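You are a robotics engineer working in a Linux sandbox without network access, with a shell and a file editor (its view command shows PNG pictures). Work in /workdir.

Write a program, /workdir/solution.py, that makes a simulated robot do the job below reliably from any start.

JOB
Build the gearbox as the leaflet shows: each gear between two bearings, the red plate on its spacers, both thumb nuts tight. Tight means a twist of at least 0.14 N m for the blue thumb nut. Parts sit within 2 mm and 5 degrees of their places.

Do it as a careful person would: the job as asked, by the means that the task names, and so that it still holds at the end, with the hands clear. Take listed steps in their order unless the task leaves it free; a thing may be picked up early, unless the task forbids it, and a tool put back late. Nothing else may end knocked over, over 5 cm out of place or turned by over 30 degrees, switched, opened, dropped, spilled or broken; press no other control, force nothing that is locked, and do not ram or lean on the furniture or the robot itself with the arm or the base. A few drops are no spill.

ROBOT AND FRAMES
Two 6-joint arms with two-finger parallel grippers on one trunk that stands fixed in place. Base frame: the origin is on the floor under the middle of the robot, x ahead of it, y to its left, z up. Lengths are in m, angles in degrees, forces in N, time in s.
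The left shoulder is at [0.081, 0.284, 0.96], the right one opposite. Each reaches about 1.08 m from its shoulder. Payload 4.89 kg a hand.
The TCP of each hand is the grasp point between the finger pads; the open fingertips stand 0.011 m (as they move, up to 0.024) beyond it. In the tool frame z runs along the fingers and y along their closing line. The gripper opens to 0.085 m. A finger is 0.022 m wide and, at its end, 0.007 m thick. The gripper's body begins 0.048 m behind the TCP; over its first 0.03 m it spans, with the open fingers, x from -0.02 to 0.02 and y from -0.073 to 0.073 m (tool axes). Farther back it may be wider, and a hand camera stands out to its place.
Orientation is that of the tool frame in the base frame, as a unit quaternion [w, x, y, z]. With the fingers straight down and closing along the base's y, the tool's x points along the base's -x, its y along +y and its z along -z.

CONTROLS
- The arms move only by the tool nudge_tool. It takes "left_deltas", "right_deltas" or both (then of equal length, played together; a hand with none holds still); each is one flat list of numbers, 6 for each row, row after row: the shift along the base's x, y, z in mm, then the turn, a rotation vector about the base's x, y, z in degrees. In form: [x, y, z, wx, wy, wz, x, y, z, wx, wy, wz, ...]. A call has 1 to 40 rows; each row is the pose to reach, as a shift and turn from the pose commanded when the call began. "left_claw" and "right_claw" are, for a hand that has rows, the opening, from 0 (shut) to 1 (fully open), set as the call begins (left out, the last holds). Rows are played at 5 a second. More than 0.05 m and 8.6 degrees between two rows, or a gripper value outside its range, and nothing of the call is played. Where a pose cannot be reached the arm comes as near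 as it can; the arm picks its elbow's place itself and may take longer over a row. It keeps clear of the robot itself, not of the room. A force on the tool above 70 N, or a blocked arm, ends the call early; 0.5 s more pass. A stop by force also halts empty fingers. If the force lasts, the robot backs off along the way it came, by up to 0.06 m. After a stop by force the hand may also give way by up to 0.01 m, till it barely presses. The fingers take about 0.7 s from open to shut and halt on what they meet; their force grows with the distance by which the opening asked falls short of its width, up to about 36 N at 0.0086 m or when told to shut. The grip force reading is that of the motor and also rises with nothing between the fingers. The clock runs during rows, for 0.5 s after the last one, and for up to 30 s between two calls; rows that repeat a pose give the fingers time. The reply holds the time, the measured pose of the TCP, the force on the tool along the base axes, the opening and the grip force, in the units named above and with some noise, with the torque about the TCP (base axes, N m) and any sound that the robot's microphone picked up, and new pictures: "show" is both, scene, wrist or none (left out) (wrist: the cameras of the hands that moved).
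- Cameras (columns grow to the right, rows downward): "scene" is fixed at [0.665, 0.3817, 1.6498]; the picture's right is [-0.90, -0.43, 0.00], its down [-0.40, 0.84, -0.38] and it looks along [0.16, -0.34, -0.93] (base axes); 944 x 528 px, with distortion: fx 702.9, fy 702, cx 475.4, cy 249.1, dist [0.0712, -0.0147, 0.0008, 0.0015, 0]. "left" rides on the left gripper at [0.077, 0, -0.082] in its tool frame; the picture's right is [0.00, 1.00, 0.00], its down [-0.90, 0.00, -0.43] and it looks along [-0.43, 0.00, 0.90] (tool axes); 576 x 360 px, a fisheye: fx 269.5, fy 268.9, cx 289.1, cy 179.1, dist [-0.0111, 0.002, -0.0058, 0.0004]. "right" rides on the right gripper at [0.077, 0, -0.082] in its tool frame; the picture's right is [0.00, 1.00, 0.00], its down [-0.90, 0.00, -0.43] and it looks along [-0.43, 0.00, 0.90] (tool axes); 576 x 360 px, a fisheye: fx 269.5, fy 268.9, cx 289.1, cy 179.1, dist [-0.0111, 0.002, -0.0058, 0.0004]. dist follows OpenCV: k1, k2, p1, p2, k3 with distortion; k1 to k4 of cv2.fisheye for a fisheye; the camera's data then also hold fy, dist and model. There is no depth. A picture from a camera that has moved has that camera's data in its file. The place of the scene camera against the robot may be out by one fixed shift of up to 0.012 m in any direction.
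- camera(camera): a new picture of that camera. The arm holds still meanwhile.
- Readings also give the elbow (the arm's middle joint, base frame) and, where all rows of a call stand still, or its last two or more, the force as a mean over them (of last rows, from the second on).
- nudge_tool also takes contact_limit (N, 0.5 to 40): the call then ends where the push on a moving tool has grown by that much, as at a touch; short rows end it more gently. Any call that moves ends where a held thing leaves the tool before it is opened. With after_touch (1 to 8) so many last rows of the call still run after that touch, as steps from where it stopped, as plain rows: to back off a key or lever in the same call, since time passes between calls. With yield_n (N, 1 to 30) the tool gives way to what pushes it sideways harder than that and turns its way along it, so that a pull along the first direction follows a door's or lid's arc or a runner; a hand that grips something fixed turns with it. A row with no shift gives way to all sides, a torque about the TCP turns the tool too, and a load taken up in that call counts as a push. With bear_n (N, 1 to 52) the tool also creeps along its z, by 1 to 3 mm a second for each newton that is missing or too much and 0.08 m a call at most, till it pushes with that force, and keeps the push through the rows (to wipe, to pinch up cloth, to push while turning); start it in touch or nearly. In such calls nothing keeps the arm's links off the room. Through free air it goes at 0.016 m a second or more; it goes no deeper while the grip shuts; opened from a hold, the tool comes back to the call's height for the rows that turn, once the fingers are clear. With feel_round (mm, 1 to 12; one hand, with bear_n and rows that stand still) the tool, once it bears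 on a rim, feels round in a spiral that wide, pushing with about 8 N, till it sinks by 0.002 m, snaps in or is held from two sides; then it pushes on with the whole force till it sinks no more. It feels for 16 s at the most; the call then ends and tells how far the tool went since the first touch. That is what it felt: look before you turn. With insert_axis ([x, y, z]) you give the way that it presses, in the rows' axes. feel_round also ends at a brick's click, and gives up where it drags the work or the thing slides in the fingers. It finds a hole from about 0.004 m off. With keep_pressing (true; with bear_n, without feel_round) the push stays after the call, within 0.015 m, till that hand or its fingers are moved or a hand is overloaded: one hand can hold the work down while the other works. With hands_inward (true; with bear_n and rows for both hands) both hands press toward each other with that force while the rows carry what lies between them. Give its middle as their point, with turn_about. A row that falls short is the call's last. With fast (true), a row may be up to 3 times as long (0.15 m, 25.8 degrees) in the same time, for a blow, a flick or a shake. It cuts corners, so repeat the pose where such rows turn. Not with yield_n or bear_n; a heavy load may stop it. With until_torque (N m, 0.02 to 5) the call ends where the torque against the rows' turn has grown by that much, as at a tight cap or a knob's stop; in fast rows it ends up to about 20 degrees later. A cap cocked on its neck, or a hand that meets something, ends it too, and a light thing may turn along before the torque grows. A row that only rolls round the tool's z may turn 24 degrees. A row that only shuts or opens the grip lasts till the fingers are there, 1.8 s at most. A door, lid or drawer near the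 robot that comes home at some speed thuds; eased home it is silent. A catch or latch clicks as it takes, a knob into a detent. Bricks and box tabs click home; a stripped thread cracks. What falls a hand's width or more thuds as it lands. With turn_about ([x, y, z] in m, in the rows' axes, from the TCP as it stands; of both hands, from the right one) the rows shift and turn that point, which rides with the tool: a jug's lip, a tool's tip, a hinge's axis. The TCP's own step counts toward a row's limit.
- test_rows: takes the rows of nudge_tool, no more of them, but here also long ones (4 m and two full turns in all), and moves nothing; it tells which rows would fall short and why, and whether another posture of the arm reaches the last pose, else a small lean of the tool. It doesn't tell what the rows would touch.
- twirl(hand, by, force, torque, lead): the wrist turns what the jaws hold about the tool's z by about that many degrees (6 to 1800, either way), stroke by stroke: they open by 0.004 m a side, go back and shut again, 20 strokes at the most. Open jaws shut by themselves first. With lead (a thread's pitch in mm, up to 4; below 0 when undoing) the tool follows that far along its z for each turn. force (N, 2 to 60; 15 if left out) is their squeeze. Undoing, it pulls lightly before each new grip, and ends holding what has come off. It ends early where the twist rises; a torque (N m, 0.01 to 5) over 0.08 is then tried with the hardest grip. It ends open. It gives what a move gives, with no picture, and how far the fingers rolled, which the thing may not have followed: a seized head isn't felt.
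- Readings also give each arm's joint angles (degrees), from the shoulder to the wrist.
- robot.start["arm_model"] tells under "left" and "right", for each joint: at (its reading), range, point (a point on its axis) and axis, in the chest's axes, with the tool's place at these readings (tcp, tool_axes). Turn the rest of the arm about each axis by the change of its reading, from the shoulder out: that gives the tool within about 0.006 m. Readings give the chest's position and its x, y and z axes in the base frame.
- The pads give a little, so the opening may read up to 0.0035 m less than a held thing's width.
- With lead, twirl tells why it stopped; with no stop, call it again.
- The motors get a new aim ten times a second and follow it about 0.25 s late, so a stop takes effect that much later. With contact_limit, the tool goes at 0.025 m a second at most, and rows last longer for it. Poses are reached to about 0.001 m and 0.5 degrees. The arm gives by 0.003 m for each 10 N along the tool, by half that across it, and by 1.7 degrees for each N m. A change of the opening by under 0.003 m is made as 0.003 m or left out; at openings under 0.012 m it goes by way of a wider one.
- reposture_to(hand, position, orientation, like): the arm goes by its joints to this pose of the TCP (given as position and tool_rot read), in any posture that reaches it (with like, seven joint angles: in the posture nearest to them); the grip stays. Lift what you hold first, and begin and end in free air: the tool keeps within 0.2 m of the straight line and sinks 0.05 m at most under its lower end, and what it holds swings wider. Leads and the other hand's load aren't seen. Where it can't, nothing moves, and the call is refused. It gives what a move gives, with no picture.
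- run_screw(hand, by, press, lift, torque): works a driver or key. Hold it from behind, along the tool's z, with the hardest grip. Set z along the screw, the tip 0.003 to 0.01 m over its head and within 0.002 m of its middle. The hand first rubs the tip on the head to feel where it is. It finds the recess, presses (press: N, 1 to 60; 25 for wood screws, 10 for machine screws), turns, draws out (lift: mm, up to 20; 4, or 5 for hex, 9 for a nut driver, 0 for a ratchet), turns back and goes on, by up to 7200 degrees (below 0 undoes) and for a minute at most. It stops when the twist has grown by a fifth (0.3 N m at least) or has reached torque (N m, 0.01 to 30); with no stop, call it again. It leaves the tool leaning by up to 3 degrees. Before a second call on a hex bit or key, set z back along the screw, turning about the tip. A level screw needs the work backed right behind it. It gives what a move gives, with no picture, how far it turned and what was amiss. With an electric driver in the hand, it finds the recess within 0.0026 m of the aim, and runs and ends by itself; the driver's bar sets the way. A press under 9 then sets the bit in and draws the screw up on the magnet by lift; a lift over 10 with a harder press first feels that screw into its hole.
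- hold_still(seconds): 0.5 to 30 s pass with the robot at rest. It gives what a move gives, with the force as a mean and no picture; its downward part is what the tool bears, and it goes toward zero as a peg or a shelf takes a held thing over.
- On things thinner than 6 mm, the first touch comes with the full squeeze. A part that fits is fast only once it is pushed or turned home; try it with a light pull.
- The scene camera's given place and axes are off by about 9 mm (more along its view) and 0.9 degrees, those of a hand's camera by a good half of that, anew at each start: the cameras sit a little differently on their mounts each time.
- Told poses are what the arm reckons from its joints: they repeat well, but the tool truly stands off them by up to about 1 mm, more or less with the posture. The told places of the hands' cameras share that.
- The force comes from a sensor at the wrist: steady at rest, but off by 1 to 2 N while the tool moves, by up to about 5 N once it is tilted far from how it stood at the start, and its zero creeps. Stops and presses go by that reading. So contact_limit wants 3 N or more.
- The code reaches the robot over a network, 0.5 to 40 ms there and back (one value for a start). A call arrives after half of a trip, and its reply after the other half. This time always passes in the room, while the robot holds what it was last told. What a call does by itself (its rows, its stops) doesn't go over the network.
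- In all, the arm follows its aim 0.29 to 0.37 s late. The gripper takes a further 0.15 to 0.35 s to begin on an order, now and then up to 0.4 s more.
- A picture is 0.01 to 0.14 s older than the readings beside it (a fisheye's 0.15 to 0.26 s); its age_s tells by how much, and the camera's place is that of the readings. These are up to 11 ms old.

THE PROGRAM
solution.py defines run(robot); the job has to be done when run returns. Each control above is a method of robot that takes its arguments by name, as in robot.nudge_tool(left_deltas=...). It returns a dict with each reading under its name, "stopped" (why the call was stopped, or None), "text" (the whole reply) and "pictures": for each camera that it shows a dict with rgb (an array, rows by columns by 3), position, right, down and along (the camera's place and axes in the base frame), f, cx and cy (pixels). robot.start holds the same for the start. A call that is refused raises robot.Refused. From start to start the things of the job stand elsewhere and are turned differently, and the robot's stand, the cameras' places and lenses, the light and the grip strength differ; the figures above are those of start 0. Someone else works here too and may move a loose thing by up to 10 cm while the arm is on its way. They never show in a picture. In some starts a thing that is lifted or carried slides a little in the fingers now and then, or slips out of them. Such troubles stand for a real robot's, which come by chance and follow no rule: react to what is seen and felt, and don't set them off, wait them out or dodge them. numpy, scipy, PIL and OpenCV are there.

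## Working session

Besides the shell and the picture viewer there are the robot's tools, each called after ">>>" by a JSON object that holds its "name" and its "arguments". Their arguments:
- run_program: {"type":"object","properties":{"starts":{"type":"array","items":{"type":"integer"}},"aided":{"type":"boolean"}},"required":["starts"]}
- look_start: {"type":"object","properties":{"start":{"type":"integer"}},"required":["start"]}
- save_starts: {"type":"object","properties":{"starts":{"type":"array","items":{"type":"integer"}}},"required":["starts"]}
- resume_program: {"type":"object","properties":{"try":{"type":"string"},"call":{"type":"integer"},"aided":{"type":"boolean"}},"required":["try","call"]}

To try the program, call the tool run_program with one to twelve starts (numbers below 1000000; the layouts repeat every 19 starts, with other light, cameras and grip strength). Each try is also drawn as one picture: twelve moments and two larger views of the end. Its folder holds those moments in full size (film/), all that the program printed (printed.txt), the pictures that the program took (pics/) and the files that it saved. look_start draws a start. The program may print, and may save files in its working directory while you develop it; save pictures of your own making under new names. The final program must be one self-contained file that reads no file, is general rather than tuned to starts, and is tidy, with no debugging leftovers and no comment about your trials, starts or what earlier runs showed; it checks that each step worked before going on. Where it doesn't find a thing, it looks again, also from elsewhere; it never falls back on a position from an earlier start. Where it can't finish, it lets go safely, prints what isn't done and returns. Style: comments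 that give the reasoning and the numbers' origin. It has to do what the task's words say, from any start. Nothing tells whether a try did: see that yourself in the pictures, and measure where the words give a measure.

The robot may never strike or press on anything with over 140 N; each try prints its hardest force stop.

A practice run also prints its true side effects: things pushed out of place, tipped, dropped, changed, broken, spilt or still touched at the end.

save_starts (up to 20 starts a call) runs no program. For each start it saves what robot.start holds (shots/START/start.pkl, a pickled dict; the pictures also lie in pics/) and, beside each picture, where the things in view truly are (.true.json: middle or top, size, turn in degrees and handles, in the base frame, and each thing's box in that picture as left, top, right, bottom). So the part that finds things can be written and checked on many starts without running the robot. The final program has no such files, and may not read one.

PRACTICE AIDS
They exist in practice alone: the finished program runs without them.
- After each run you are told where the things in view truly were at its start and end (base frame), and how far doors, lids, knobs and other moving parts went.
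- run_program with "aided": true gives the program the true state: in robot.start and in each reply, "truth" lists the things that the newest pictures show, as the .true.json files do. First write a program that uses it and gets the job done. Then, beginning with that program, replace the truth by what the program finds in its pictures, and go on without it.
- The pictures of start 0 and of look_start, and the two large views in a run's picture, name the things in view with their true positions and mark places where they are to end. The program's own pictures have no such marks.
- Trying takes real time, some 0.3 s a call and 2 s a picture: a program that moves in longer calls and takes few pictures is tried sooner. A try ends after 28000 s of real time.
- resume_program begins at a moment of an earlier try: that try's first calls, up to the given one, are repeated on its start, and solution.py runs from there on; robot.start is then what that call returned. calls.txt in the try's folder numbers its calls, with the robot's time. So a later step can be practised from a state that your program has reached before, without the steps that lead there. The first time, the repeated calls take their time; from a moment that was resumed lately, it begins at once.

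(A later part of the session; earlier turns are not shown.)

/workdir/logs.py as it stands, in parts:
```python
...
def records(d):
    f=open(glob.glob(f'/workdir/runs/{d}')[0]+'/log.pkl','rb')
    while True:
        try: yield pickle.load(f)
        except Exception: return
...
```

>>> {"name": "run_program", "arguments": {"starts": [29,30,31,32,33,34,35,36,37,38,39,40]}}

```text
start 29: the program ran to its end; ended at 1110 s after 303 calls; force stops 0; side effects: none; picture: runs/025_start29/film.png
truly, at the start (base frame, m): small sealed bearing middle [0.79, 0.225, 0.752], turned -90.0 degrees; small sealed bearing middle [0.796, 0.147, 0.752], turned -118.0 degrees; small gear middle [0.875, 0.225, 0.767], turned -90.0 degrees; small sealed bearing middle [0.713, 0.207, 0.752], turned -23.0 degrees; small sealed bearing middle [0.715, 0.16, 0.752], turned -90.0 degrees; medium gear middle [0.877, 0.172, 0.764], turned -77.0 degrees; large sealed bearing middle [0.79, -0.155, 0.752], turned -90.0 degrees; large sealed bearing middle [0.79, -0.225, 0.752], turned -90.0 degrees; large gear middle [0.875, -0.17, 0.767], turned -90.0 degrees; gearbox top plate middle [0.705, 0.0, 0.76], turned -90.0 degrees; spacer sleeve middle [0.905, 0.118, 0.762], turned -32.0 degrees; spacer sleeve middle [0.65, -0.054, 0.762], turned 34.0 degrees; blue thumb nut middle [0.894, 0.026, 0.755], turned -72.0 degrees; blue thumb nut middle [0.911, -0.025, 0.755], turned 139.0 degrees; gearbox kit board middle [0.79, 0.0, 0.751], turned -90.0 degrees; gearbox base plate middle [0.825, 0.0, 0.777], turned -90.0 degrees
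truly, at the end (base frame, m): small sealed bearing middle [0.825, 0.047, 0.786], turned 179.0 degrees; small gear middle [0.825, 0.047, 0.773], turned 179.0 degrees; small sealed bearing middle [0.825, 0.014, 0.786], turned 47.0 degrees; medium gear middle [0.825, 0.014, 0.773], turned 122.0 degrees; large sealed bearing middle [0.823, -0.031, 0.786], turned 0.0 degrees; large gear middle [0.823, -0.031, 0.773], turned -11.0 degrees; gearbox top plate middle [0.824, 0.002, 0.789], turned -91.0 degrees; spacer sleeve middle [0.825, 0.077, 0.77], turned -113.0 degrees; spacer sleeve middle [0.822, -0.075, 0.77], turned 101.0 degrees; blue thumb nut middle [0.823, -0.075, 0.8], turned -158.0 degrees; blue thumb nut middle [0.825, 0.077, 0.8], turned 44.0 degrees
trouble: the fingers did not close on the small bearing
the gearbox is built

start 30: the program ran to its end; ended at 1037 s after 280 calls; force stops 0; side effects: none; picture: runs/025_start30/film.png
truly, at the start (base frame, m): small sealed bearing middle [0.84, 0.275, 0.752], turned -90.0 degrees; small sealed bearing middle [0.84, 0.21, 0.752], turned -90.0 degrees; small gear middle [0.916, 0.257, 0.764], turned 171.0 degrees; small sealed bearing middle [0.765, 0.275, 0.752], turned -90.0 degrees; small sealed bearing middle [0.765, 0.21, 0.752], turned -90.0 degrees; medium gear middle [0.925, 0.205, 0.767], turned -90.0 degrees; large sealed bearing middle [0.84, -0.105, 0.752], turned -90.0 degrees; large sealed bearing middle [0.84, -0.175, 0.752], turned -90.0 degrees; large gear middle [0.925, -0.12, 0.767], turned -90.0 degrees; gearbox top plate middle [0.755, 0.05, 0.76], turned -90.0 degrees; spacer sleeve middle [0.756, -0.074, 0.762], turned -150.0 degrees; spacer sleeve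 middle [0.702, -0.244, 0.754], turned -48.0 degrees; blue thumb nut middle [0.941, 0.104, 0.755], turned 106.0 degrees; blue thumb nut middle [0.958, 0.01, 0.755], turned -90.0 degrees; gearbox kit board middle [0.84, 0.05, 0.751], turned -90.0 degrees; gearbox base plate middle [0.875, 0.05, 0.777], turned -90.0 degrees
truly, at the end (base frame, m): small sealed bearing middle [0.875, 0.096, 0.786], turned -168.0 degrees; small gear middle [0.875, 0.095, 0.773], turned 41.0 degrees; small sealed bearing middle [0.876, 0.063, 0.786], turned -169.0 degrees; medium gear middle [0.876, 0.063, 0.773], turned -149.0 degrees; large sealed bearing middle [0.876, 0.017, 0.786], turned -20.0 degrees; large gear middle [0.876, 0.017, 0.773], turned -19.0 degrees; gearbox top plate middle [0.876, 0.049, 0.789], turned -89.0 degrees; spacer sleeve middle [0.876, -0.027, 0.77], turned -75.0 degrees; spacer sleeve middle [0.875, 0.126, 0.77], turned -99.0 degrees; blue thumb nut middle [0.876, -0.026, 0.8], turned 13.0 degrees; blue thumb nut middle [0.875, 0.125, 0.8], turned 171.0 degrees
the gearbox is built

start 31: the program ran to its end; ended at 1301 s after 384 calls; force stops 0; side effects: none; picture: runs/025_start31/film.png
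truly, at the start (base frame, m): small sealed bearing middle [0.796, 0.216, 0.752], turned -36.0 degrees; small sealed bearing middle [0.79, 0.16, 0.752], turned -90.0 degrees; small gear middle [0.89, 0.208, 0.764], turned 99.0 degrees; small sealed bearing middle [0.714, 0.208, 0.752], turned 8.0 degrees; small sealed bearing middle [0.696, 0.164, 0.752], turned -70.0 degrees; medium gear middle [0.875, 0.155, 0.767], turned -90.0 degrees; large sealed bearing middle [0.79, -0.155, 0.752], turned -90.0 degrees; large sealed bearing middle [0.79, -0.225, 0.752], turned -90.0 degrees; large gear middle [0.875, -0.17, 0.767], turned -90.0 degrees; gearbox top plate middle [0.705, 0.0, 0.76], turned -90.0 degrees; spacer sleeve middle [0.953, -0.056, 0.754], turned 30.0 degrees; spacer sleeve middle [0.717, -0.293, 0.754], turned 131.0 degrees; blue thumb nut middle [0.927, 0.045, 0.755], turned 17.0 degrees; blue thumb nut middle [0.909, -0.053, 0.755], turned -3.0 degrees; gearbox kit board middle [0.79, 0.0, 0.751], turned -90.0 degrees; gearbox base plate middle [0.825, 0.0, 0.777], turned -90.0 degrees
truly, at the end (base frame, m): small sealed bearing middle [0.824, 0.047, 0.786], turned -114.0 degrees; small gear middle [0.823, 0.047, 0.773], turned 59.0 degrees; small sealed bearing middle [0.823, 0.014, 0.786], turned -75.0 degrees; medium gear middle [0.823, 0.014, 0.773], turned 160.0 degrees; large sealed bearing middle [0.823, -0.032, 0.786], turned 0.0 degrees; large gear middle [0.823, -0.032, 0.773], turned -11.0 degrees; gearbox top plate middle [0.824, 0.001, 0.789], turned -90.0 degrees; spacer sleeve middle [0.823, 0.077, 0.77], turned 109.0 degrees; blue thumb nut middle [0.824, 0.077, 0.8], turned -82.0 degrees; blue thumb nut middle [0.823,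 -0.075, 0.8], turned 47.0 degrees
trouble: the left arm was stopped: stopped in row 4 (left hand): the held thing left the tool; the commanded pose is now the measured one
trouble: the left arm was stopped: stopped in row 7 (left hand): the held thing left the tool; the commanded pose is now the measured one
trouble: the red plate did not go in
the gearbox is built

start 32: the program ran to its end; ended at 1100 s after 303 calls; force stops 0; side effects: none; picture: runs/025_start32/film.png
truly, at the start (base frame, m): small sealed bearing middle [0.79, 0.325, 0.752], turned -90.0 degrees; small sealed bearing middle [0.79, 0.26, 0.752], turned -90.0 degrees; small gear middle [0.894, 0.341, 0.764], turned 124.0 degrees; small sealed bearing middle [0.715, 0.325, 0.752], turned -90.0 degrees; small sealed bearing middle [0.715, 0.26, 0.752], turned -90.0 degrees; medium gear middle [0.882, 0.272, 0.764], turned 56.0 degrees; large sealed bearing middle [0.804, -0.074, 0.752], turned -4.0 degrees; large sealed bearing middle [0.79, -0.125, 0.752], turned -90.0 degrees; large gear middle [0.875, -0.07, 0.767], turned -90.0 degrees; gearbox top plate middle [0.705, 0.1, 0.76], turned -90.0 degrees; spacer sleeve middle [0.747, -0.093, 0.762], turned -69.0 degrees; spacer sleeve middle [0.904, -0.019, 0.762], turned -24.0 degrees; blue thumb nut middle [0.893, 0.157, 0.755], turned -173.0 degrees; blue thumb nut middle [0.908, 0.06, 0.755], turned -90.0 degrees
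truly, at the end (base frame, m): small gear middle [0.827, 0.148, 0.773], turned 3.0 degrees; small sealed bearing middle [0.826, 0.115, 0.786], turned 178.0 degrees; small sealed bearing middle [0.827, 0.148, 0.786], turned 159.0 degrees; medium gear middle [0.826, 0.115, 0.773], turned -95.0 degrees; large sealed bearing middle [0.825, 0.069, 0.786], turned -11.0 degrees; large gear middle [0.825, 0.069, 0.773], turned -10.0 degrees; gearbox top plate middle [0.826, 0.102, 0.789], turned -91.0 degrees; spacer sleeve middle [0.824, 0.025, 0.77], turned -130.0 degrees; blue thumb nut middle [0.824, 0.026, 0.8], turned 84.0 degrees; blue thumb nut middle [0.827, 0.178, 0.8], turned 170.0 degrees
trouble: the left arm was stopped: stopped in row 9 (left hand): the held thing left the tool; the commanded pose is now the measured one
the gearbox is built

start 33: the program ran to its end; ended at 1018 s after 280 calls; force stops 0; side effects: none; picture: runs/025_start33/film.png
truly, at the start (base frame, m): small sealed bearing middle [0.84, 0.275, 0.752], turned -90.0 degrees; small sealed bearing middle [0.84, 0.21, 0.752], turned -90.0 degrees; small gear middle [0.925, 0.275, 0.767], turned -90.0 degrees; small sealed bearing middle [0.765, 0.275, 0.752], turned -90.0 degrees; small sealed bearing middle [0.765, 0.21, 0.752], turned -90.0 degrees; medium gear middle [0.925, 0.205, 0.767], turned -90.0 degrees; large sealed bearing middle [0.84, -0.105, 0.752], turned -90.0 degrees; large sealed bearing middle [0.84, -0.163, 0.752], turned -148.0 degrees; large gear middle [0.925, -0.12, 0.767], turned -90.0 degrees; gearbox top plate middle [0.755, 0.05, 0.76], turned -90.0 degrees; spacer sleeve middle [0.938, -0.211, 0.762], turned 136.0 degrees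; spacer sleeve middle [0.972, -0.058, 0.762], turned 6.0 degrees; blue thumb nut middle [0.958, 0.09, 0.755], turned -90.0 degrees; blue thumb nut middle [0.958, 0.01, 0.755], turned -90.0 degrees; gearbox kit board middle [0.84, 0.05, 0.751], turned -90.0 degrees
truly, at the end (base frame, m): small sealed bearing middle [0.875, 0.063, 0.76], turned 179.0 degrees; small sealed bearing middle [0.876, 0.096, 0.786], turned -170.0 degrees; small gear middle [0.876, 0.096, 0.773], turned 179.0 degrees; small sealed bearing middle [0.876, 0.095, 0.76], turned 179.0 degrees; small sealed bearing middle [0.875, 0.063, 0.786], turned -171.0 degrees; medium gear middle [0.875, 0.063, 0.773], turned -171.0 degrees; large sealed bearing middle [0.874, 0.017, 0.786], turned -21.0 degrees; large gear middle [0.874, 0.017, 0.773], turned -20.0 degrees; gearbox top plate middle [0.874, 0.05, 0.789], turned -91.0 degrees; spacer sleeve middle [0.873, -0.026, 0.77], turned -134.0 degrees; spacer sleeve middle [0.877, 0.125, 0.77], turned -37.0 degrees; blue thumb nut middle [0.873, -0.026, 0.8], turned 178.0 degrees; blue thumb nut middle [0.876, 0.126, 0.8], turned -166.0 degrees
the gearbox is built

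start 34: the program ran to its end; ended at 1092 s after 303 calls; force stops 0; side effects: none; picture: runs/025_start34/film.png
truly, at the start (base frame, m): small sealed bearing middle [0.805, 0.335, 0.752], turned 29.0 degrees; small sealed bearing middle [0.794, 0.278, 0.752], turned -104.0 degrees; small gear middle [0.875, 0.325, 0.767], turned -90.0 degrees; small sealed bearing middle [0.715, 0.325, 0.752], turned -90.0 degrees; small sealed bearing middle [0.715, 0.26, 0.752], turned -90.0 degrees; medium gear middle [0.875, 0.255, 0.767], turned -90.0 degrees; large sealed bearing middle [0.79, -0.055, 0.752], turned -90.0 degrees; large sealed bearing middle [0.79, -0.125, 0.752], turned -90.0 degrees; large gear middle [0.908, -0.074, 0.764], turned 7.0 degrees; gearbox top plate middle [0.705, 0.1, 0.76], turned -90.0 degrees; spacer sleeve middle [0.626, -0.111, 0.754], turned -49.0 degrees; spacer sleeve middle [0.659, -0.026, 0.762], turned -34.0 degrees; blue thumb nut middle [0.908, 0.14, 0.755], turned -90.0 degrees; blue thumb nut middle [0.908, 0.06, 0.755], turned -90.0 degrees
truly, at the end (base frame, m): small sealed bearing middle [0.828, 0.146, 0.786], turned -63.0 degrees; small gear middle [0.828, 0.146, 0.773], turned 178.0 degrees; small sealed bearing middle [0.826, 0.113, 0.786], turned 178.0 degrees; medium gear middle [0.826, 0.113, 0.773], turned 178.0 degrees; large sealed bearing middle [0.825, 0.067, 0.786], turned -12.0 degrees; large gear middle [0.825, 0.067, 0.773], turned 85.0 degrees; gearbox top plate middle [0.826, 0.1, 0.789], turned -92.0 degrees; spacer sleeve middle [0.824, 0.023, 0.77], turned -112.0 degrees; blue thumb nut middle [0.823, 0.024, 0.8], turned 154.0 degrees; blue thumb nut middle [0.828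, 0.176, 0.8], turned -35.0 degrees
trouble: the fingers did not close on the thumb nut
the gearbox is built

start 35: the program ran to its end; ended at 1056 s after 300 calls; force stops 0; side effects: none; picture: runs/025_start35/film.png
truly, at the start (base frame, m): small sealed bearing middle [0.79, 0.225, 0.752], turned -90.0 degrees; small sealed bearing middle [0.79, 0.16, 0.752], turned -90.0 degrees; small gear middle [0.875, 0.225, 0.767], turned -90.0 degrees; small sealed bearing middle [0.715, 0.225, 0.752], turned -90.0 degrees; small sealed bearing middle [0.735, 0.149, 0.752], turned 156.0 degrees; medium gear middle [0.859, 0.162, 0.764], turned 1.0 degrees; large sealed bearing middle [0.79, -0.155, 0.752], turned -90.0 degrees; large sealed bearing middle [0.773, -0.215, 0.752], turned 17.0 degrees; large gear middle [0.875, -0.17, 0.767], turned -90.0 degrees; gearbox top plate middle [0.705, 0.0, 0.76], turned -90.0 degrees; spacer sleeve middle [0.927, -0.077, 0.762], turned 173.0 degrees; spacer sleeve middle [0.866, -0.231, 0.762], turned -178.0 degrees; blue thumb nut middle [0.908, 0.04, 0.755], turned -90.0 degrees; blue thumb nut middle [0.908, -0.04, 0.755], turned -90.0 degrees; gearbox kit board middle [0.79, 0.0, 0.751], turned -90.0 degrees; gearbox base plate middle [0.825, 0.0, 0.777], turned -90.0 degrees
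truly, at the end (base frame, m): small sealed bearing middle [0.825, 0.043, 0.786], turned 179.0 degrees; small gear middle [0.825, 0.043, 0.773], turned 178.0 degrees; small sealed bearing middle [0.824, 0.01, 0.786], turned -167.0 degrees; medium gear middle [0.824, 0.01, 0.773], turned -70.0 degrees; large sealed bearing middle [0.823, -0.035, 0.786], turned 95.0 degrees; large gear middle [0.824, -0.035, 0.773], turned -11.0 degrees; gearbox top plate middle [0.824, -0.003, 0.789], turned -91.0 degrees; spacer sleeve middle [0.825, 0.074, 0.77], turned -108.0 degrees; spacer sleeve middle [0.823, -0.079, 0.77], turned -89.0 degrees; blue thumb nut middle [0.822, -0.079, 0.8], turned 154.0 degrees; blue thumb nut middle [0.826, 0.073, 0.8], turned 167.0 degrees
trouble: the fingers did not close on the thumb nut
the gearbox is built

start 36: the program ran to its end; ended at 1003 s after 274 calls; force stops 0; side effects: none; picture: runs/025_start36/film.png
truly, at the start (base frame, m): small sealed bearing middle [0.79, 0.125, 0.752], turned -90.0 degrees; small sealed bearing middle [0.777, 0.061, 0.752], turned -123.0 degrees; small gear middle [0.875, 0.125, 0.767], turned -90.0 degrees; small sealed bearing middle [0.715, 0.125, 0.752], turned -90.0 degrees; small sealed bearing middle [0.73, 0.042, 0.752], turned -150.0 degrees; medium gear middle [0.876, 0.036, 0.764], turned 125.0 degrees; large sealed bearing middle [0.787, -0.268, 0.752], turned -152.0 degrees; large sealed bearing middle [0.79, -0.325, 0.752], turned -90.0 degrees; large gear middle [0.875, -0.27, 0.767], turned -90.0 degrees; gearbox top plate middle [0.705, -0.1, 0.76], turned -90.0 degrees; spacer sleeve middle [0.66, -0.282, 0.762], turned 104.0 degrees; spacer sleeve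 middle [0.704, -0.22, 0.762], turned -39.0 degrees; blue thumb nut middle [0.901, -0.043, 0.755], turned 51.0 degrees; blue thumb nut middle [0.908, -0.14, 0.755], turned -90.0 degrees; gearbox kit board middle [0.79, -0.1, 0.751], turned -90.0 degrees; gearbox base plate middle [0.825, -0.1, 0.777], turned -90.0 degrees
truly, at the end (base frame, m): small sealed bearing middle [0.825, -0.054, 0.786], turned -169.0 degrees; small sealed bearing middle [0.825, -0.088, 0.786], turned -64.0 degrees; small gear middle [0.825, -0.054, 0.773], turned -170.0 degrees; medium gear middle [0.825, -0.088, 0.773], turned 154.0 degrees; large sealed bearing middle [0.825, -0.133, 0.786], turned -1.0 degrees; large gear middle [0.825, -0.133, 0.773], turned 0.0 degrees; gearbox top plate middle [0.825, -0.1, 0.789], turned -90.0 degrees; spacer sleeve middle [0.825, -0.025, 0.77], turned 41.0 degrees; blue thumb nut middle [0.825, -0.025, 0.8], turned 80.0 degrees; blue thumb nut middle [0.824, -0.177, 0.8], turned -47.0 degrees
the gearbox is built

start 37: the program ran to its end; ended at 999 s after 275 calls; force stops 0; side effects: none; picture: runs/025_start37/film.png
truly, at the start (base frame, m): small sealed bearing middle [0.79, 0.275, 0.752], turned -90.0 degrees; small sealed bearing middle [0.79, 0.223, 0.752], turned 54.0 degrees; small gear middle [0.897, 0.302, 0.761], turned -31.0 degrees; small sealed bearing middle [0.715, 0.275, 0.752], turned -90.0 degrees; small sealed bearing middle [0.715, 0.21, 0.752], turned -90.0 degrees; medium gear middle [0.875, 0.205, 0.767], turned -90.0 degrees; large sealed bearing middle [0.79, -0.105, 0.752], turned -90.0 degrees; large sealed bearing middle [0.79, -0.175, 0.752], turned -90.0 degrees; large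 gear middle [0.897, -0.132, 0.764], turned -170.0 degrees; gearbox top plate middle [0.705, 0.05, 0.76], turned -90.0 degrees; spacer sleeve middle [0.653, -0.082, 0.762], turned 165.0 degrees; spacer sleeve middle [0.912, -0.061, 0.762], turned -135.0 degrees; blue thumb nut middle [0.908, 0.09, 0.755], turned -90.0 degrees; blue thumb nut middle [0.895, 0.026, 0.755], turned -87.0 degrees; gearbox kit board middle [0.79, 0.05, 0.751], turned -90.0 degrees; gearbox base plate middle [0.825, 0.05, 0.777], turned -90.0 degrees
truly, at the end (base frame, m): small sealed bearing middle [0.825, 0.097, 0.786], turned -37.0 degrees; small gear middle [0.825, 0.097, 0.773], turned -34.0 degrees; small sealed bearing middle [0.825, 0.064, 0.786], turned -169.0 degrees; medium gear middle [0.824, 0.064, 0.773], turned -170.0 degrees; large sealed bearing middle [0.825, 0.019, 0.786], turned -11.0 degrees; large gear middle [0.824, 0.019, 0.773], turned -68.0 degrees; gearbox top plate middle [0.825, 0.051, 0.789], turned -90.0 degrees; spacer sleeve middle [0.824, -0.025, 0.77], turned 121.0 degrees; spacer sleeve middle [0.825, 0.127, 0.77], turned -46.0 degrees; blue thumb nut middle [0.824, -0.025, 0.8], turned 177.0 degrees; blue thumb nut middle [0.825, 0.127, 0.8], turned 168.0 degrees
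the gearbox is built

start 38: the program ran to its end; ended at 1346 s after 379 calls; force stops 0; side effects: none; picture: runs/025_start38/film.png
truly, at the start (base frame, m): small sealed bearing middle [0.84, 0.275, 0.752], turned -90.0 degrees; small sealed bearing middle [0.84, 0.21, 0.752], turned -90.0 degrees; small gear middle [0.912, 0.285, 0.764], turned 131.0 degrees; small sealed bearing middle [0.765, 0.275, 0.752], turned -90.0 degrees; small sealed bearing middle [0.772, 0.213, 0.752], turned -100.0 degrees; medium gear middle [0.925, 0.205, 0.767], turned -90.0 degrees; large sealed bearing middle [0.857, -0.085, 0.752], turned 77.0 degrees; large sealed bearing middle [0.84, -0.175, 0.752], turned -90.0 degrees; large gear middle [0.925, -0.12, 0.767], turned -90.0 degrees; gearbox top plate middle [0.755, 0.05, 0.76], turned -90.0 degrees; spacer sleeve middle [0.75, -0.077, 0.762], turned 57.0 degrees; spacer sleeve middle [0.68, -0.15, 0.754], turned 163.0 degrees; blue thumb nut middle [0.958, 0.09, 0.755], turned -90.0 degrees; blue thumb nut middle [0.958, 0.01, 0.755], turned -90.0 degrees; gearbox kit board middle [0.84, 0.05, 0.751], turned -90.0 degrees; gearbox base plate middle [0.875, 0.05, 0.777], turned -90.0 degrees
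truly, at the end (base frame, m): small sealed bearing middle [0.873, 0.096, 0.786], turned -169.0 degrees; small gear middle [0.874, 0.096, 0.773], turned 61.0 degrees; small sealed bearing middle [0.874, 0.063, 0.786], turned -178.0 degrees; medium gear middle [0.873, 0.063, 0.773], turned -167.0 degrees; large sealed bearing middle [0.874, 0.017, 0.786], turned 148.0 degrees; large gear middle [0.874, 0.017, 0.773], turned -20.0 degrees; gearbox top plate middle [0.874, 0.05, 0.789], turned -89.0 degrees; spacer sleeve middle [0.873, 0.126, 0.77], turned -2.0 degrees; blue thumb nut middle [0.875, -0.026, 0.8], turned -175.0 degrees; blue thumb nut middle [0.873, 0.126, 0.8], turned -179.0 degrees
trouble: the right arm was stopped: stopped in row 10 (right hand): the held thing left the tool; the commanded pose is now the measured one
trouble: the left hand met something on its way
trouble: no medium gear was found that can be gripped
trouble: the left hand met something on its way
the gearbox is built

start 39: the program ran to its end; ended at 1019 s after 277 calls; force stops 0; side effects: none; picture: runs/025_start39/film.png
truly, at the start (base frame, m): small sealed bearing middle [0.778, 0.236, 0.752], turned -44.0 degrees; small sealed bearing middle [0.79, 0.16, 0.752], turned -90.0 degrees; small gear middle [0.875, 0.225, 0.767], turned -90.0 degrees; small sealed bearing middle [0.718, 0.243, 0.752], turned -177.0 degrees; small sealed bearing middle [0.715, 0.16, 0.752], turned -90.0 degrees; medium gear middle [0.875, 0.155, 0.767], turned -90.0 degrees; large sealed bearing middle [0.79, -0.155, 0.752], turned -90.0 degrees; large sealed bearing middle [0.79, -0.225, 0.752], turned -90.0 degrees; large gear middle [0.875, -0.17, 0.767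], turned -90.0 degrees; gearbox top plate middle [0.705, 0.0, 0.76], turned -90.0 degrees; spacer sleeve middle [0.708, -0.12, 0.762], turned -55.0 degrees; spacer sleeve middle [0.645, -0.245, 0.762], turned -128.0 degrees; blue thumb nut middle [0.908, 0.04, 0.755], turned -90.0 degrees; blue thumb nut middle [0.903, -0.029, 0.755], turned -57.0 degrees; gearbox kit board middle [0.79, 0.0, 0.751], turned -90.0 degrees; gearbox base plate middle [0.825, 0.0, 0.777], turned -90.0 degrees
truly, at the end (base frame, m): small sealed bearing middle [0.826, 0.045, 0.786], turned -135.0 degrees; small gear middle [0.826, 0.045, 0.773], turned 179.0 degrees; small sealed bearing middle [0.826, 0.012, 0.786], turned 92.0 degrees; medium gear middle [0.826, 0.012, 0.773], turned -171.0 degrees; large sealed bearing middle [0.826, -0.034, 0.786], turned 0.0 degrees; large gear middle [0.826, -0.034, 0.773], turned -10.0 degrees; gearbox top plate middle [0.826, -0.001, 0.789], turned -90.0 degrees; spacer sleeve middle [0.826, 0.076, 0.77], turned -115.0 degrees; spacer sleeve middle [0.825, -0.077, 0.77], turned -36.0 degrees; blue thumb nut middle [0.825, -0.077, 0.8], turned 166.0 degrees; blue thumb nut middle [0.826, 0.075, 0.8], turned -163.0 degrees
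the gearbox is built

start 40: the program ran to its end; ended at 1037 s after 281 calls; force stops 0; side effects: none; picture: runs/025_start40/film.png
truly, at the start (base frame, m): small sealed bearing middle [0.82, 0.259, 0.752], turned 2.0 degrees; small sealed bearing middle [0.84, 0.21, 0.752], turned -90.0 degrees; small gear middle [0.925, 0.275, 0.767], turned -90.0 degrees; small sealed bearing middle [0.781, 0.27, 0.752], turned 22.0 degrees; small sealed bearing middle [0.765, 0.21, 0.752], turned -90.0 degrees; medium gear middle [0.931, 0.192, 0.764], turned 156.0 degrees; large sealed bearing middle [0.832, -0.122, 0.752], turned -157.0 degrees; large sealed bearing middle [0.84, -0.175, 0.752], turned -90.0 degrees; large gear middle [0.925, -0.12, 0.767], turned -90.0 degrees; gearbox top plate middle [0.755, 0.05, 0.76], turned -90.0 degrees; spacer sleeve middle [1.002, -0.014, 0.754], turned -11.0 degrees; spacer sleeve middle [0.883, -0.182, 0.762], turned 43.0 degrees; blue thumb nut middle [0.958, 0.09, 0.755], turned -90.0 degrees; blue thumb nut middle [0.958, 0.01, 0.755], turned -90.0 degrees
truly, at the end (base frame, m): small sealed bearing middle [0.873, 0.097, 0.786], turned -168.0 degrees; small gear middle [0.873, 0.096, 0.773], turned -179.0 degrees; small sealed bearing middle [0.873, 0.064, 0.786], turned -169.0 degrees; medium gear middle [0.873, 0.064, 0.773], turned 116.0 degrees; large sealed bearing middle [0.874, 0.018, 0.786], turned -19.0 degrees; large gear middle [0.874, 0.018, 0.773], turned -19.0 degrees; gearbox top plate middle [0.874, 0.051, 0.789], turned -89.0 degrees; spacer sleeve middle [0.872, 0.127, 0.77], turned 28.0 degrees; spacer sleeve middle [0.874, -0.025, 0.77], turned 123.0 degrees;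 blue thumb nut middle [0.874, -0.025, 0.8], turned 170.0 degrees; blue thumb nut middle [0.873, 0.127, 0.8], turned -179.0 degrees
the gearbox is built
```

View /workdir/runs/025_start35/film.png

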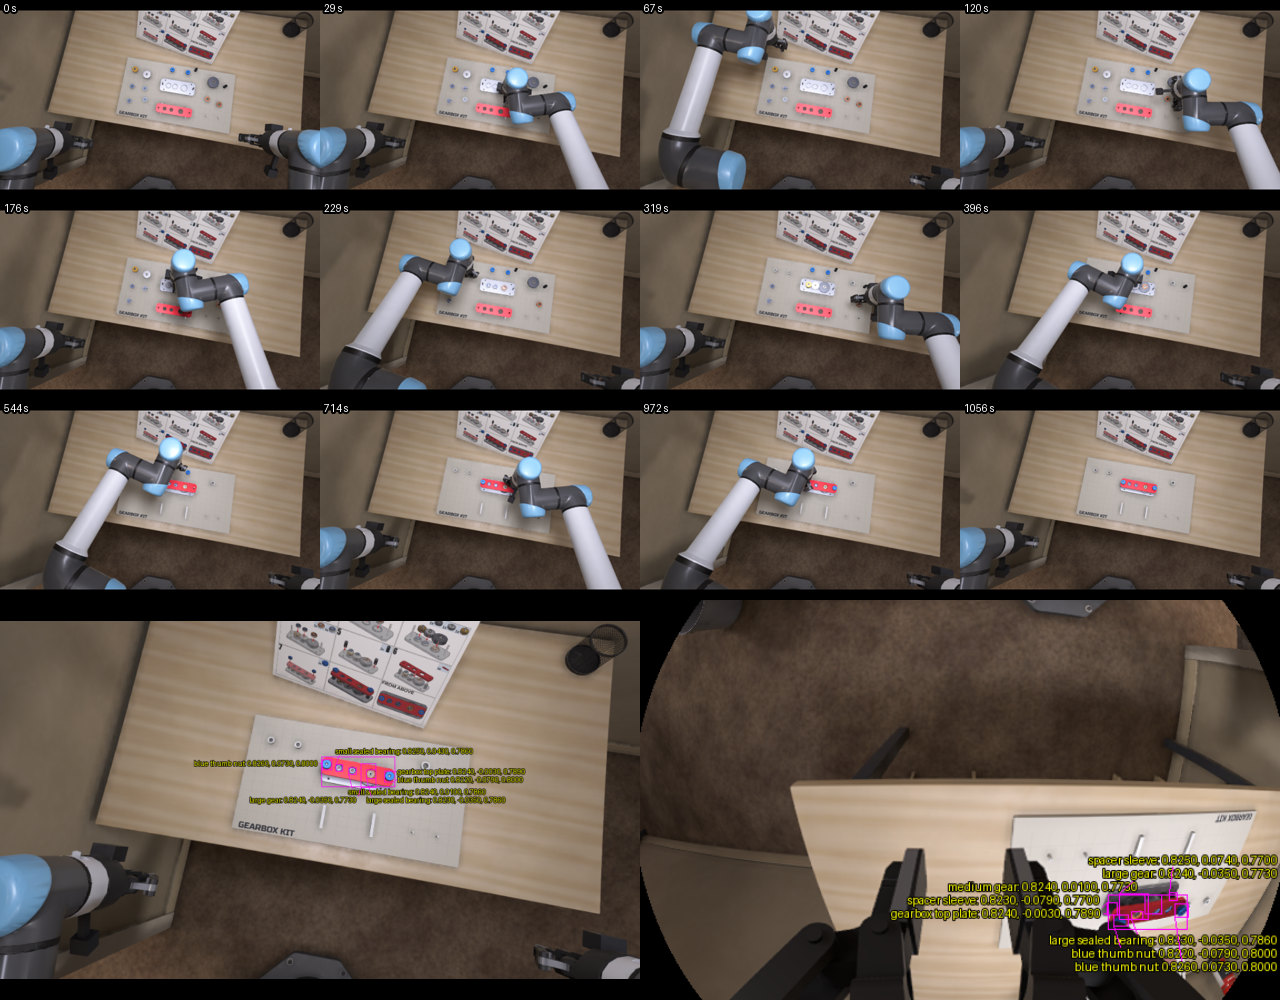

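```bash
cd /workdir
ls runs/025_start35 runs/025_start35/pics | head -30; tail -5 runs/025_start35/calls.txt | cut -c1-300
```

```text
runs/025_start35:
calls.txt
film
film.png
pics
printed.txt
solution.py

runs/025_start35/pics:
000_left.json
000_left.png
000_right.json
000_right.png
000_scene.json
000_scene.png
002_right.json
002_right.png
003_right.json
003_right.png
005_right.json
005_right.png
006_right.json
006_right.png
018_left.json
018_left.png
019_left.json
019_left.png
021_left.json
021_left.png
029_left.json
296 1039.0 s nudge_tool
297 1040.2 s nudge_tool
298 1052.5 s twirl
299 1053.3 s nudge_tool
300 1056.4 s nudge_tool
```

```bash
cd /workdir && export OMP_NUM_THREADS=1 OPENBLAS_NUM_THREADS=1 && cat > t_drift.py <<'E'
from logs import *
import sys
for d in sorted(glob.glob('runs/'+sys.argv[1])):
    d=d[5:];line=d[4:];last=None;out=[]
    for r in records(d):
        T=r['truth'] or []
        b=[t for t in T if 'base plate' in t['name']];p=[t for t in T if 'top plate' in t['name']]
        t=b[0] if b else p[0] if p and 11 in r['placed'] else None
        if t is None: continue
        cur=(round(t['centre'][0]*1000),round(t['centre'][1]*1000),round(t['turn']+90) if 'turn' in t else 0)
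        if last is None: first=cur
        elif cur!=last: out.append('%d/%d%s:%s'%(r['n'],len(r['placed']),r['tag'][:3],','.join(str(a-b) for a,b in zip(cur,first))))
        last=cur
    print(line,' '.join(out))
E
python3 - <<'E'
from logs import *
for r in records('024_start11'):
    print([t for t in r['truth'] if 'plate' in t['name']]);break
E
python3 t_drift.py '02[24]_*'
```

```text
[{'name': 'gearbox top plate', 'centre': [0.755, 0.05, 0.76], 'size': [0.176, 0.044, 0.009], 'yaw': -90.0, 'tilt': 0, 'foot_top_z': [0.756, 0.765]}, {'name': 'gearbox base plate', 'centre': [0.875, 0.05, 0.777], 'size': [0.176, 0.066, 0.057], 'yaw': -90.0, 'tilt': 0, 'foot_top_z': [0.748, 0.805]}]
start0 249/14res:-1,-1,0 272/14res:-1,0,0
start11 165/10ins:-1,0,0 229/14res:-2,-1,0 264/14res:-4,-1,0 287/14res:-3,1,0 298/14res:-3,2,0 309/14res:-2,2,0
start12 243/14res:1,0,0 254/14res:-1,-1,0
start13 225/14res:-2,0,0 247/14res:-1,2,0
start14 224/14res:1,0,0 235/14res:0,-1,0 258/14res:1,-1,0
start15 212/14res:-1,0,0 223/14res:-3,1,0 234/14res:-3,0,0 245/14res:-3,2,0
start16 259/14res:-2,-1,0 282/14res:-1,0,0
start17 191/12is_:0,1,0 219/14res:0,2,0 230/14res:-1,1,0 252/14res:-1,2,0
start6 68/2is_:7,0,0 91/2sur:2,0,0
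start8 280/14res:-3,0,0 302/14res:-2,0,0
start9 234/14res:0,-1,0 245/14res:-1,-1,0 268/14res:-2,-1,0
start11 241/14res:0,-1,0 267/14res:0,0,0
start19 297/14res:-1,-1,0 323/14res:0,-1,0
start20 
start21 173/10ins:0,1,0 239/12is_:-1,0,0 263/14res:-2,1,0 277/14res:-3,0,0
start22 269/14res:-1,-2,0 282/14res:0,-2,0 296/14res:-1,-2,0
start23 224/11res:1,0,0 304/14res:2,0,0
start24 239/14res:0,-2,0
start25 265/14res:-1,0,0 290/14res:-2,1,0
start26 212/10sur:1,0,0 243/11res:0,0,0 256/12is_:1,0,0 270/13ins:0,0,0 298/14res:0,-1,0 325/14res:0,0,0
start27 164/8is_:1,0,0 254/14res:0,0,0 294/14res:0,1,0
start28 268/13ins:0,-1,0
start6 263/13ins:0,-1,0 274/14res:-1,-1,0 287/14res:-1,-2,0
```

```bash
cd /workdir && for s in 21 25 22; do echo == $s; grep " cal " runs/024_start$s/events.txt; tail -32 runs/024_start$s/events.txt | cut -c1-250 | sed -e "s/'twirl[^']*'//" -e 's/the commanded pose.*one//' | awk '/thumb nut|held/{next}1' | cut -c1-200; done
```

```text
== 21
10 28 cal right [874.82  49.65 755.5 ] yaw 0.11 [ 85.3   0.8 -83.9]
19 58 cal left [875.36  49.56 755.78] yaw -0.40 [ 66.4  -1.9 -75.7]
232 627 pick left grip 32 lean 0 cost 0.4 True gap 0.044
236 639  feel 0.1 lat [-0.  -0.2] [0.0, 1.1, 0.5] NO TOUCH
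239 642  base [-1.19 -0.18] [872.42  50.17] yaw -0.70 
239 642 home red plate 0 37 True err [-1.6  0.2  3.5] tilt 0
245 657 pick left grip 32 lean -15 cost 2.4 True gap 0.0215
246 661  base [ 0.92 -0.23] [873.33  49.94] yaw -0.88 
248 665  feel -1.8 lat [0.5 0.3] [0.2, 1.4, 1.6] 
256 686 pick left grip 32 lean -20 cost 3.1 True gap 0.0215
257 690  base [-1.69 -0.05] [871.65  49.89] yaw -0.78 
259 695  feel 0.7 lat [0.1 0.1] [0.0, 0.7, 1.3] 
263 705  base [ 1.23 -0.02] [872.88  49.87] yaw -0.26 
266 710  feel 0.2 lat [-0.3 -0.5] [0.4, -0.6, 2.5] NO TOUCH
271 767   call right ['fingers rolled: 767.0', 'strokes: 6'] [ 0.8719 -0.0259  0.8264] [0.02, -0.03, 0.0]
273 820   call right ['fingers rolled: 767.0', 'strokes: 6'] [ 0.8713 -0.0262  0.8253] [0.07, 0.02, -0.03]
275 871   call right ['fingers rolled: 633.0', 'strokes: 6', 'stopped: the twist at the wrist rose to the torque asked for'] [ 0.8707 -0.0266  0.8234] [-0.04, -0.06, 0.0]
277 875  base [-1.31 -0.65] [871.57  49.22] yaw -1.21 
282 883  feel -5.7 lat [ 0.3 -0. ] [-0.3, 0.1, 1.0] NO TOUCH
287 900   call right ['fingers rolled: 1.0', 'strokes: 2', 'stopped: the twist at the wrist rose to the torque asked for'] [ 0.8698 -0.0269  0.8214] [-0.05, -0.02, 0.01]
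290 908  base [-1.19  0.54] [870.38  49.75] yaw -1.64 
293 914  feel -0.1 lat [ 0.6 -0.1] [0.9, 1.0, 0.9] NO TOUCH
298 969   call left ['fingers rolled: 734.0', 'strokes: 5'] [0.8729 0.1262 0.8254] [-0.21, 0.08, 0.01]
300 1020   call left ['fingers rolled: 734.0', 'strokes: 5'] [0.8729 0.1256 0.8244] [-0.15, 0.03, 0.01]
302 1079   call left ['fingers rolled: 686.0', 'strokes: 6', 'stopped: the twist at the wrist rose to the torque asked for'] [0.8727 0.1262 0.8218] [-0.09, 0.09, 0.02]
304 1082  base [-0.23 -0.11] [870.15  49.64] yaw -1.60 
309 1091  feel -6.1 lat [0.1 0.7] [0.4, 1.2, 0.8] NO TOUCH
314 1108   call left ['fingers rolled: 0.0', 'strokes: 2', 'stopped: the twist at the wrist rose to the torque asked for'] [0.8723 0.1259 0.8209] [-0.19, -0.03, 0.0]
316 1112 PRINT the gearbox is built
== 25
10 31 cal right [825.09 -99.82 755.8 ] yaw -0.30 [ 74.3   0.3 -80.5]
20 62 cal left [825.36 -99.82 755.7 ] yaw 0.02 [ 79.3   3.8 -74.5]
220 604 pick right grip 20 lean 0 cost 0.4 True gap 0.0439
224 615  feel -0.2 lat [ 0.3 -0.2] [-0.4, 0.5, 0.9] NO TOUCH
227 619  base [0.04 0.29] [825.16 -99.37] yaw -0.46 
227 619 home red plate 0 37 True err [ 0.2 -0.4  3.8] tilt 0
234 637 pick right grip 20 lean 0 cost 0.8 True gap 0.0216
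235 641  base [-0.28 -0.05] [824.88 -99.42] yaw 0.29 
238 646  feel 0.7 lat [-0.1 -0.5] [0.0, 0.7, 0.9] NO TOUCH
246 666 pick right grip 20 lean -10 cost 1.8 True gap 0.0216
247 670  base [-0.16  0.21] [824.71 -99.21] yaw -0.21 
249 674  feel -0.6 lat [-0.  -0.4] [-0.4, 0.9, 0.9] 
252 679  base [ 0.11 -0.13] [824.82 -99.35] yaw -0.07 
254 684  feel 0.1 lat [ 0.3 -0.2] [-0.5, 0.3, 1.2] 
259 740   call right ['fingers rolled: 756.0', 'strokes: 6'] [ 0.8244 -0.176   0.8266] [-0.11, -0.06, 0.0]
261 794   call right ['fingers rolled: 756.0', 'strokes: 6'] [ 0.8229 -0.1758  0.825 ] [-0.11, -0.07, 0.0]
263 846   call right ['fingers rolled: 669.0', 'strokes: 6', 'stopped: the twist at the wrist rose to the torque asked for'] [ 0.8227 -0.1759  0.8238] [-0.09, -0.08, 0.0]
265 850  base [-1.1  -0.19] [823.73 -99.54] yaw -1.13 
270 858  feel -5.8 lat [0.9 0.2] [-0.3, 0.9, 0.7] NO TOUCH
275 877   call right ['fingers rolled: 19.0', 'strokes: 2', 'stopped: the twist at the wrist rose to the torque asked for'] [ 0.8227 -0.1753  0.8223] [-0.15, -0.03, 0.01]
277 880  base [-0.12 -0.19] [823.6  -99.73] yaw -1.42 
279 884  feel 0.0 lat [ 0.2 -0.2] [-0.2, 0.3, 1.4] 
284 941   call right ['fingers rolled: 744.0', 'strokes: 6'] [ 0.8249 -0.0236  0.8257] [-0.04, 0.02, -0.02]
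286 994   call right ['fingers rolled: 744.0', 'strokes: 6'] [ 0.8246 -0.0238  0.8235] [-0.04, 0.0, -0.01]
288 1046   call right ['fingers rolled: 685.0', 'strokes: 6', 'stopped: the twist at the wrist rose to the torque asked for'] [ 0.8237 -0.0229  0.8216] [-0.09, -0.05, -0.01]
290 1052  base [-0.31  0.79] [823.3  -98.94] yaw -1.17 
295 1060  feel -5.8 lat [ 0.2 -0.2] [-0.3, 0.8, 1.1] NO TOUCH
300 1078   call right ['fingers rolled: 20.0', 'strokes: 2', 'stopped: the twist at the wrist rose to the torque asked for'] [ 0.8248 -0.023   0.8218] [-0.11, 0.01, 0.01]
302 1082 PRINT the gearbox is built
== 22
10 32 cal right [824.88   0.8  756.17] yaw 0.14 [ 71.6  -4.  -78. ]
20 62 cal left [824.54  -0.71 755.39] yaw 0.04 [ 79.5   0.4 -90.8]
220 601 pick left grip 31 lean 0 cost 0.4 True gap 0.0439
224 612  feel 0.5 lat [0.  0.2] [0.0, -1.0, 0.3] NO TOUCH
227 615  base [ 0.03 -0.13] [824.46   0.6 ] yaw 0.13 
227 615 home red plate 0 37 True err [-0.5  0.6  4.2] tilt 0
233 634 pick left grip 31 lean -10 cost 1.8 True gap 0.0216
234 638  base [-0.22 -0.58] [824.24   0.02] yaw 0.14 
237 643  feel -0.7 lat [0.4 0.5] [-0.5, 1.7, -0.2] NO TOUCH
245 661 pick left grip 31 lean -15 cost 2.1 True gap 0.0216
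246 665  base [ 0.39 -0.3 ] [824.63  -0.28] yaw 0.38 
248 670  feel -0.7 lat [0.6 0.1] [1.8, -1.9, 0.5] 
252 680  base [ 0.35 -0.12] [824.98  -0.4 ] yaw 0.68 
254 685  feel 0.1 lat [0.3 0.8] [0.3, 0.3, 1.1] 
259 734   call right ['fingers rolled: 759.0', 'strokes: 5'] [ 0.8242 -0.0765  0.8262] [-0.01, 0.02, -0.02]
262 784   call right ['fingers rolled: 759.0', 'strokes: 5'] [ 0.8229 -0.0773  0.8244] [-0.1, 0.16, -0.01]
265 834   call right ['fingers rolled: 759.0', 'strokes: 5'] [ 0.8232 -0.0775  0.8226] [-0.01, 0.08, -0.01]
269 844  base [-0.74 -1.11] [824.24  -1.52] yaw -0.29 
274 852  feel -5.7 lat [-0.1 -0.1] [0.6, 0.6, 2.6] NO TOUCH
279 875   call right ['fingers rolled: 154.0', 'strokes: 3', 'stopped: the twist at the wrist rose to the torque asked for'] [ 0.8247 -0.0779  0.8225] [-0.06, 0.05, -0.03]
282 882  base [ 0.19 -0.12] [824.43  -1.63] yaw -0.33 
285 888  feel 0.2 lat [ 0.2 -0.1] [-0.7, -1.2, 0.9] NO TOUCH
290 945   call left ['fingers rolled: 769.0', 'strokes: 6'] [0.8244 0.0748 0.8266] [0.2, -0.09, 0.02]
292 998   call left ['fingers rolled: 769.0', 'strokes: 6'] [0.8247 0.0747 0.8249] [0.17, -0.13, -0.01]
294 1060   call left ['fingers rolled: 660.0', 'strokes: 7', 'stopped: the twist at the wrist rose to the torque asked for'] [0.8249 0.075  0.8247] [0.22, -0.2, 0.0]
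296 1063  base [-0.56  0.68] [823.88  -0.95] yaw -0.07 
300 1071  feel -5.7 lat [-0.3  0.3] [-0.6, -1.1, 0.8] 
305 1088   call left ['fingers rolled: 1.0', 'strokes: 2', 'stopped: the twist at the wrist rose to the torque asked for'] [0.824  0.0744 0.8222] [0.23, -0.13, 0.0]
307 1092 PRINT the gearbox is built
```

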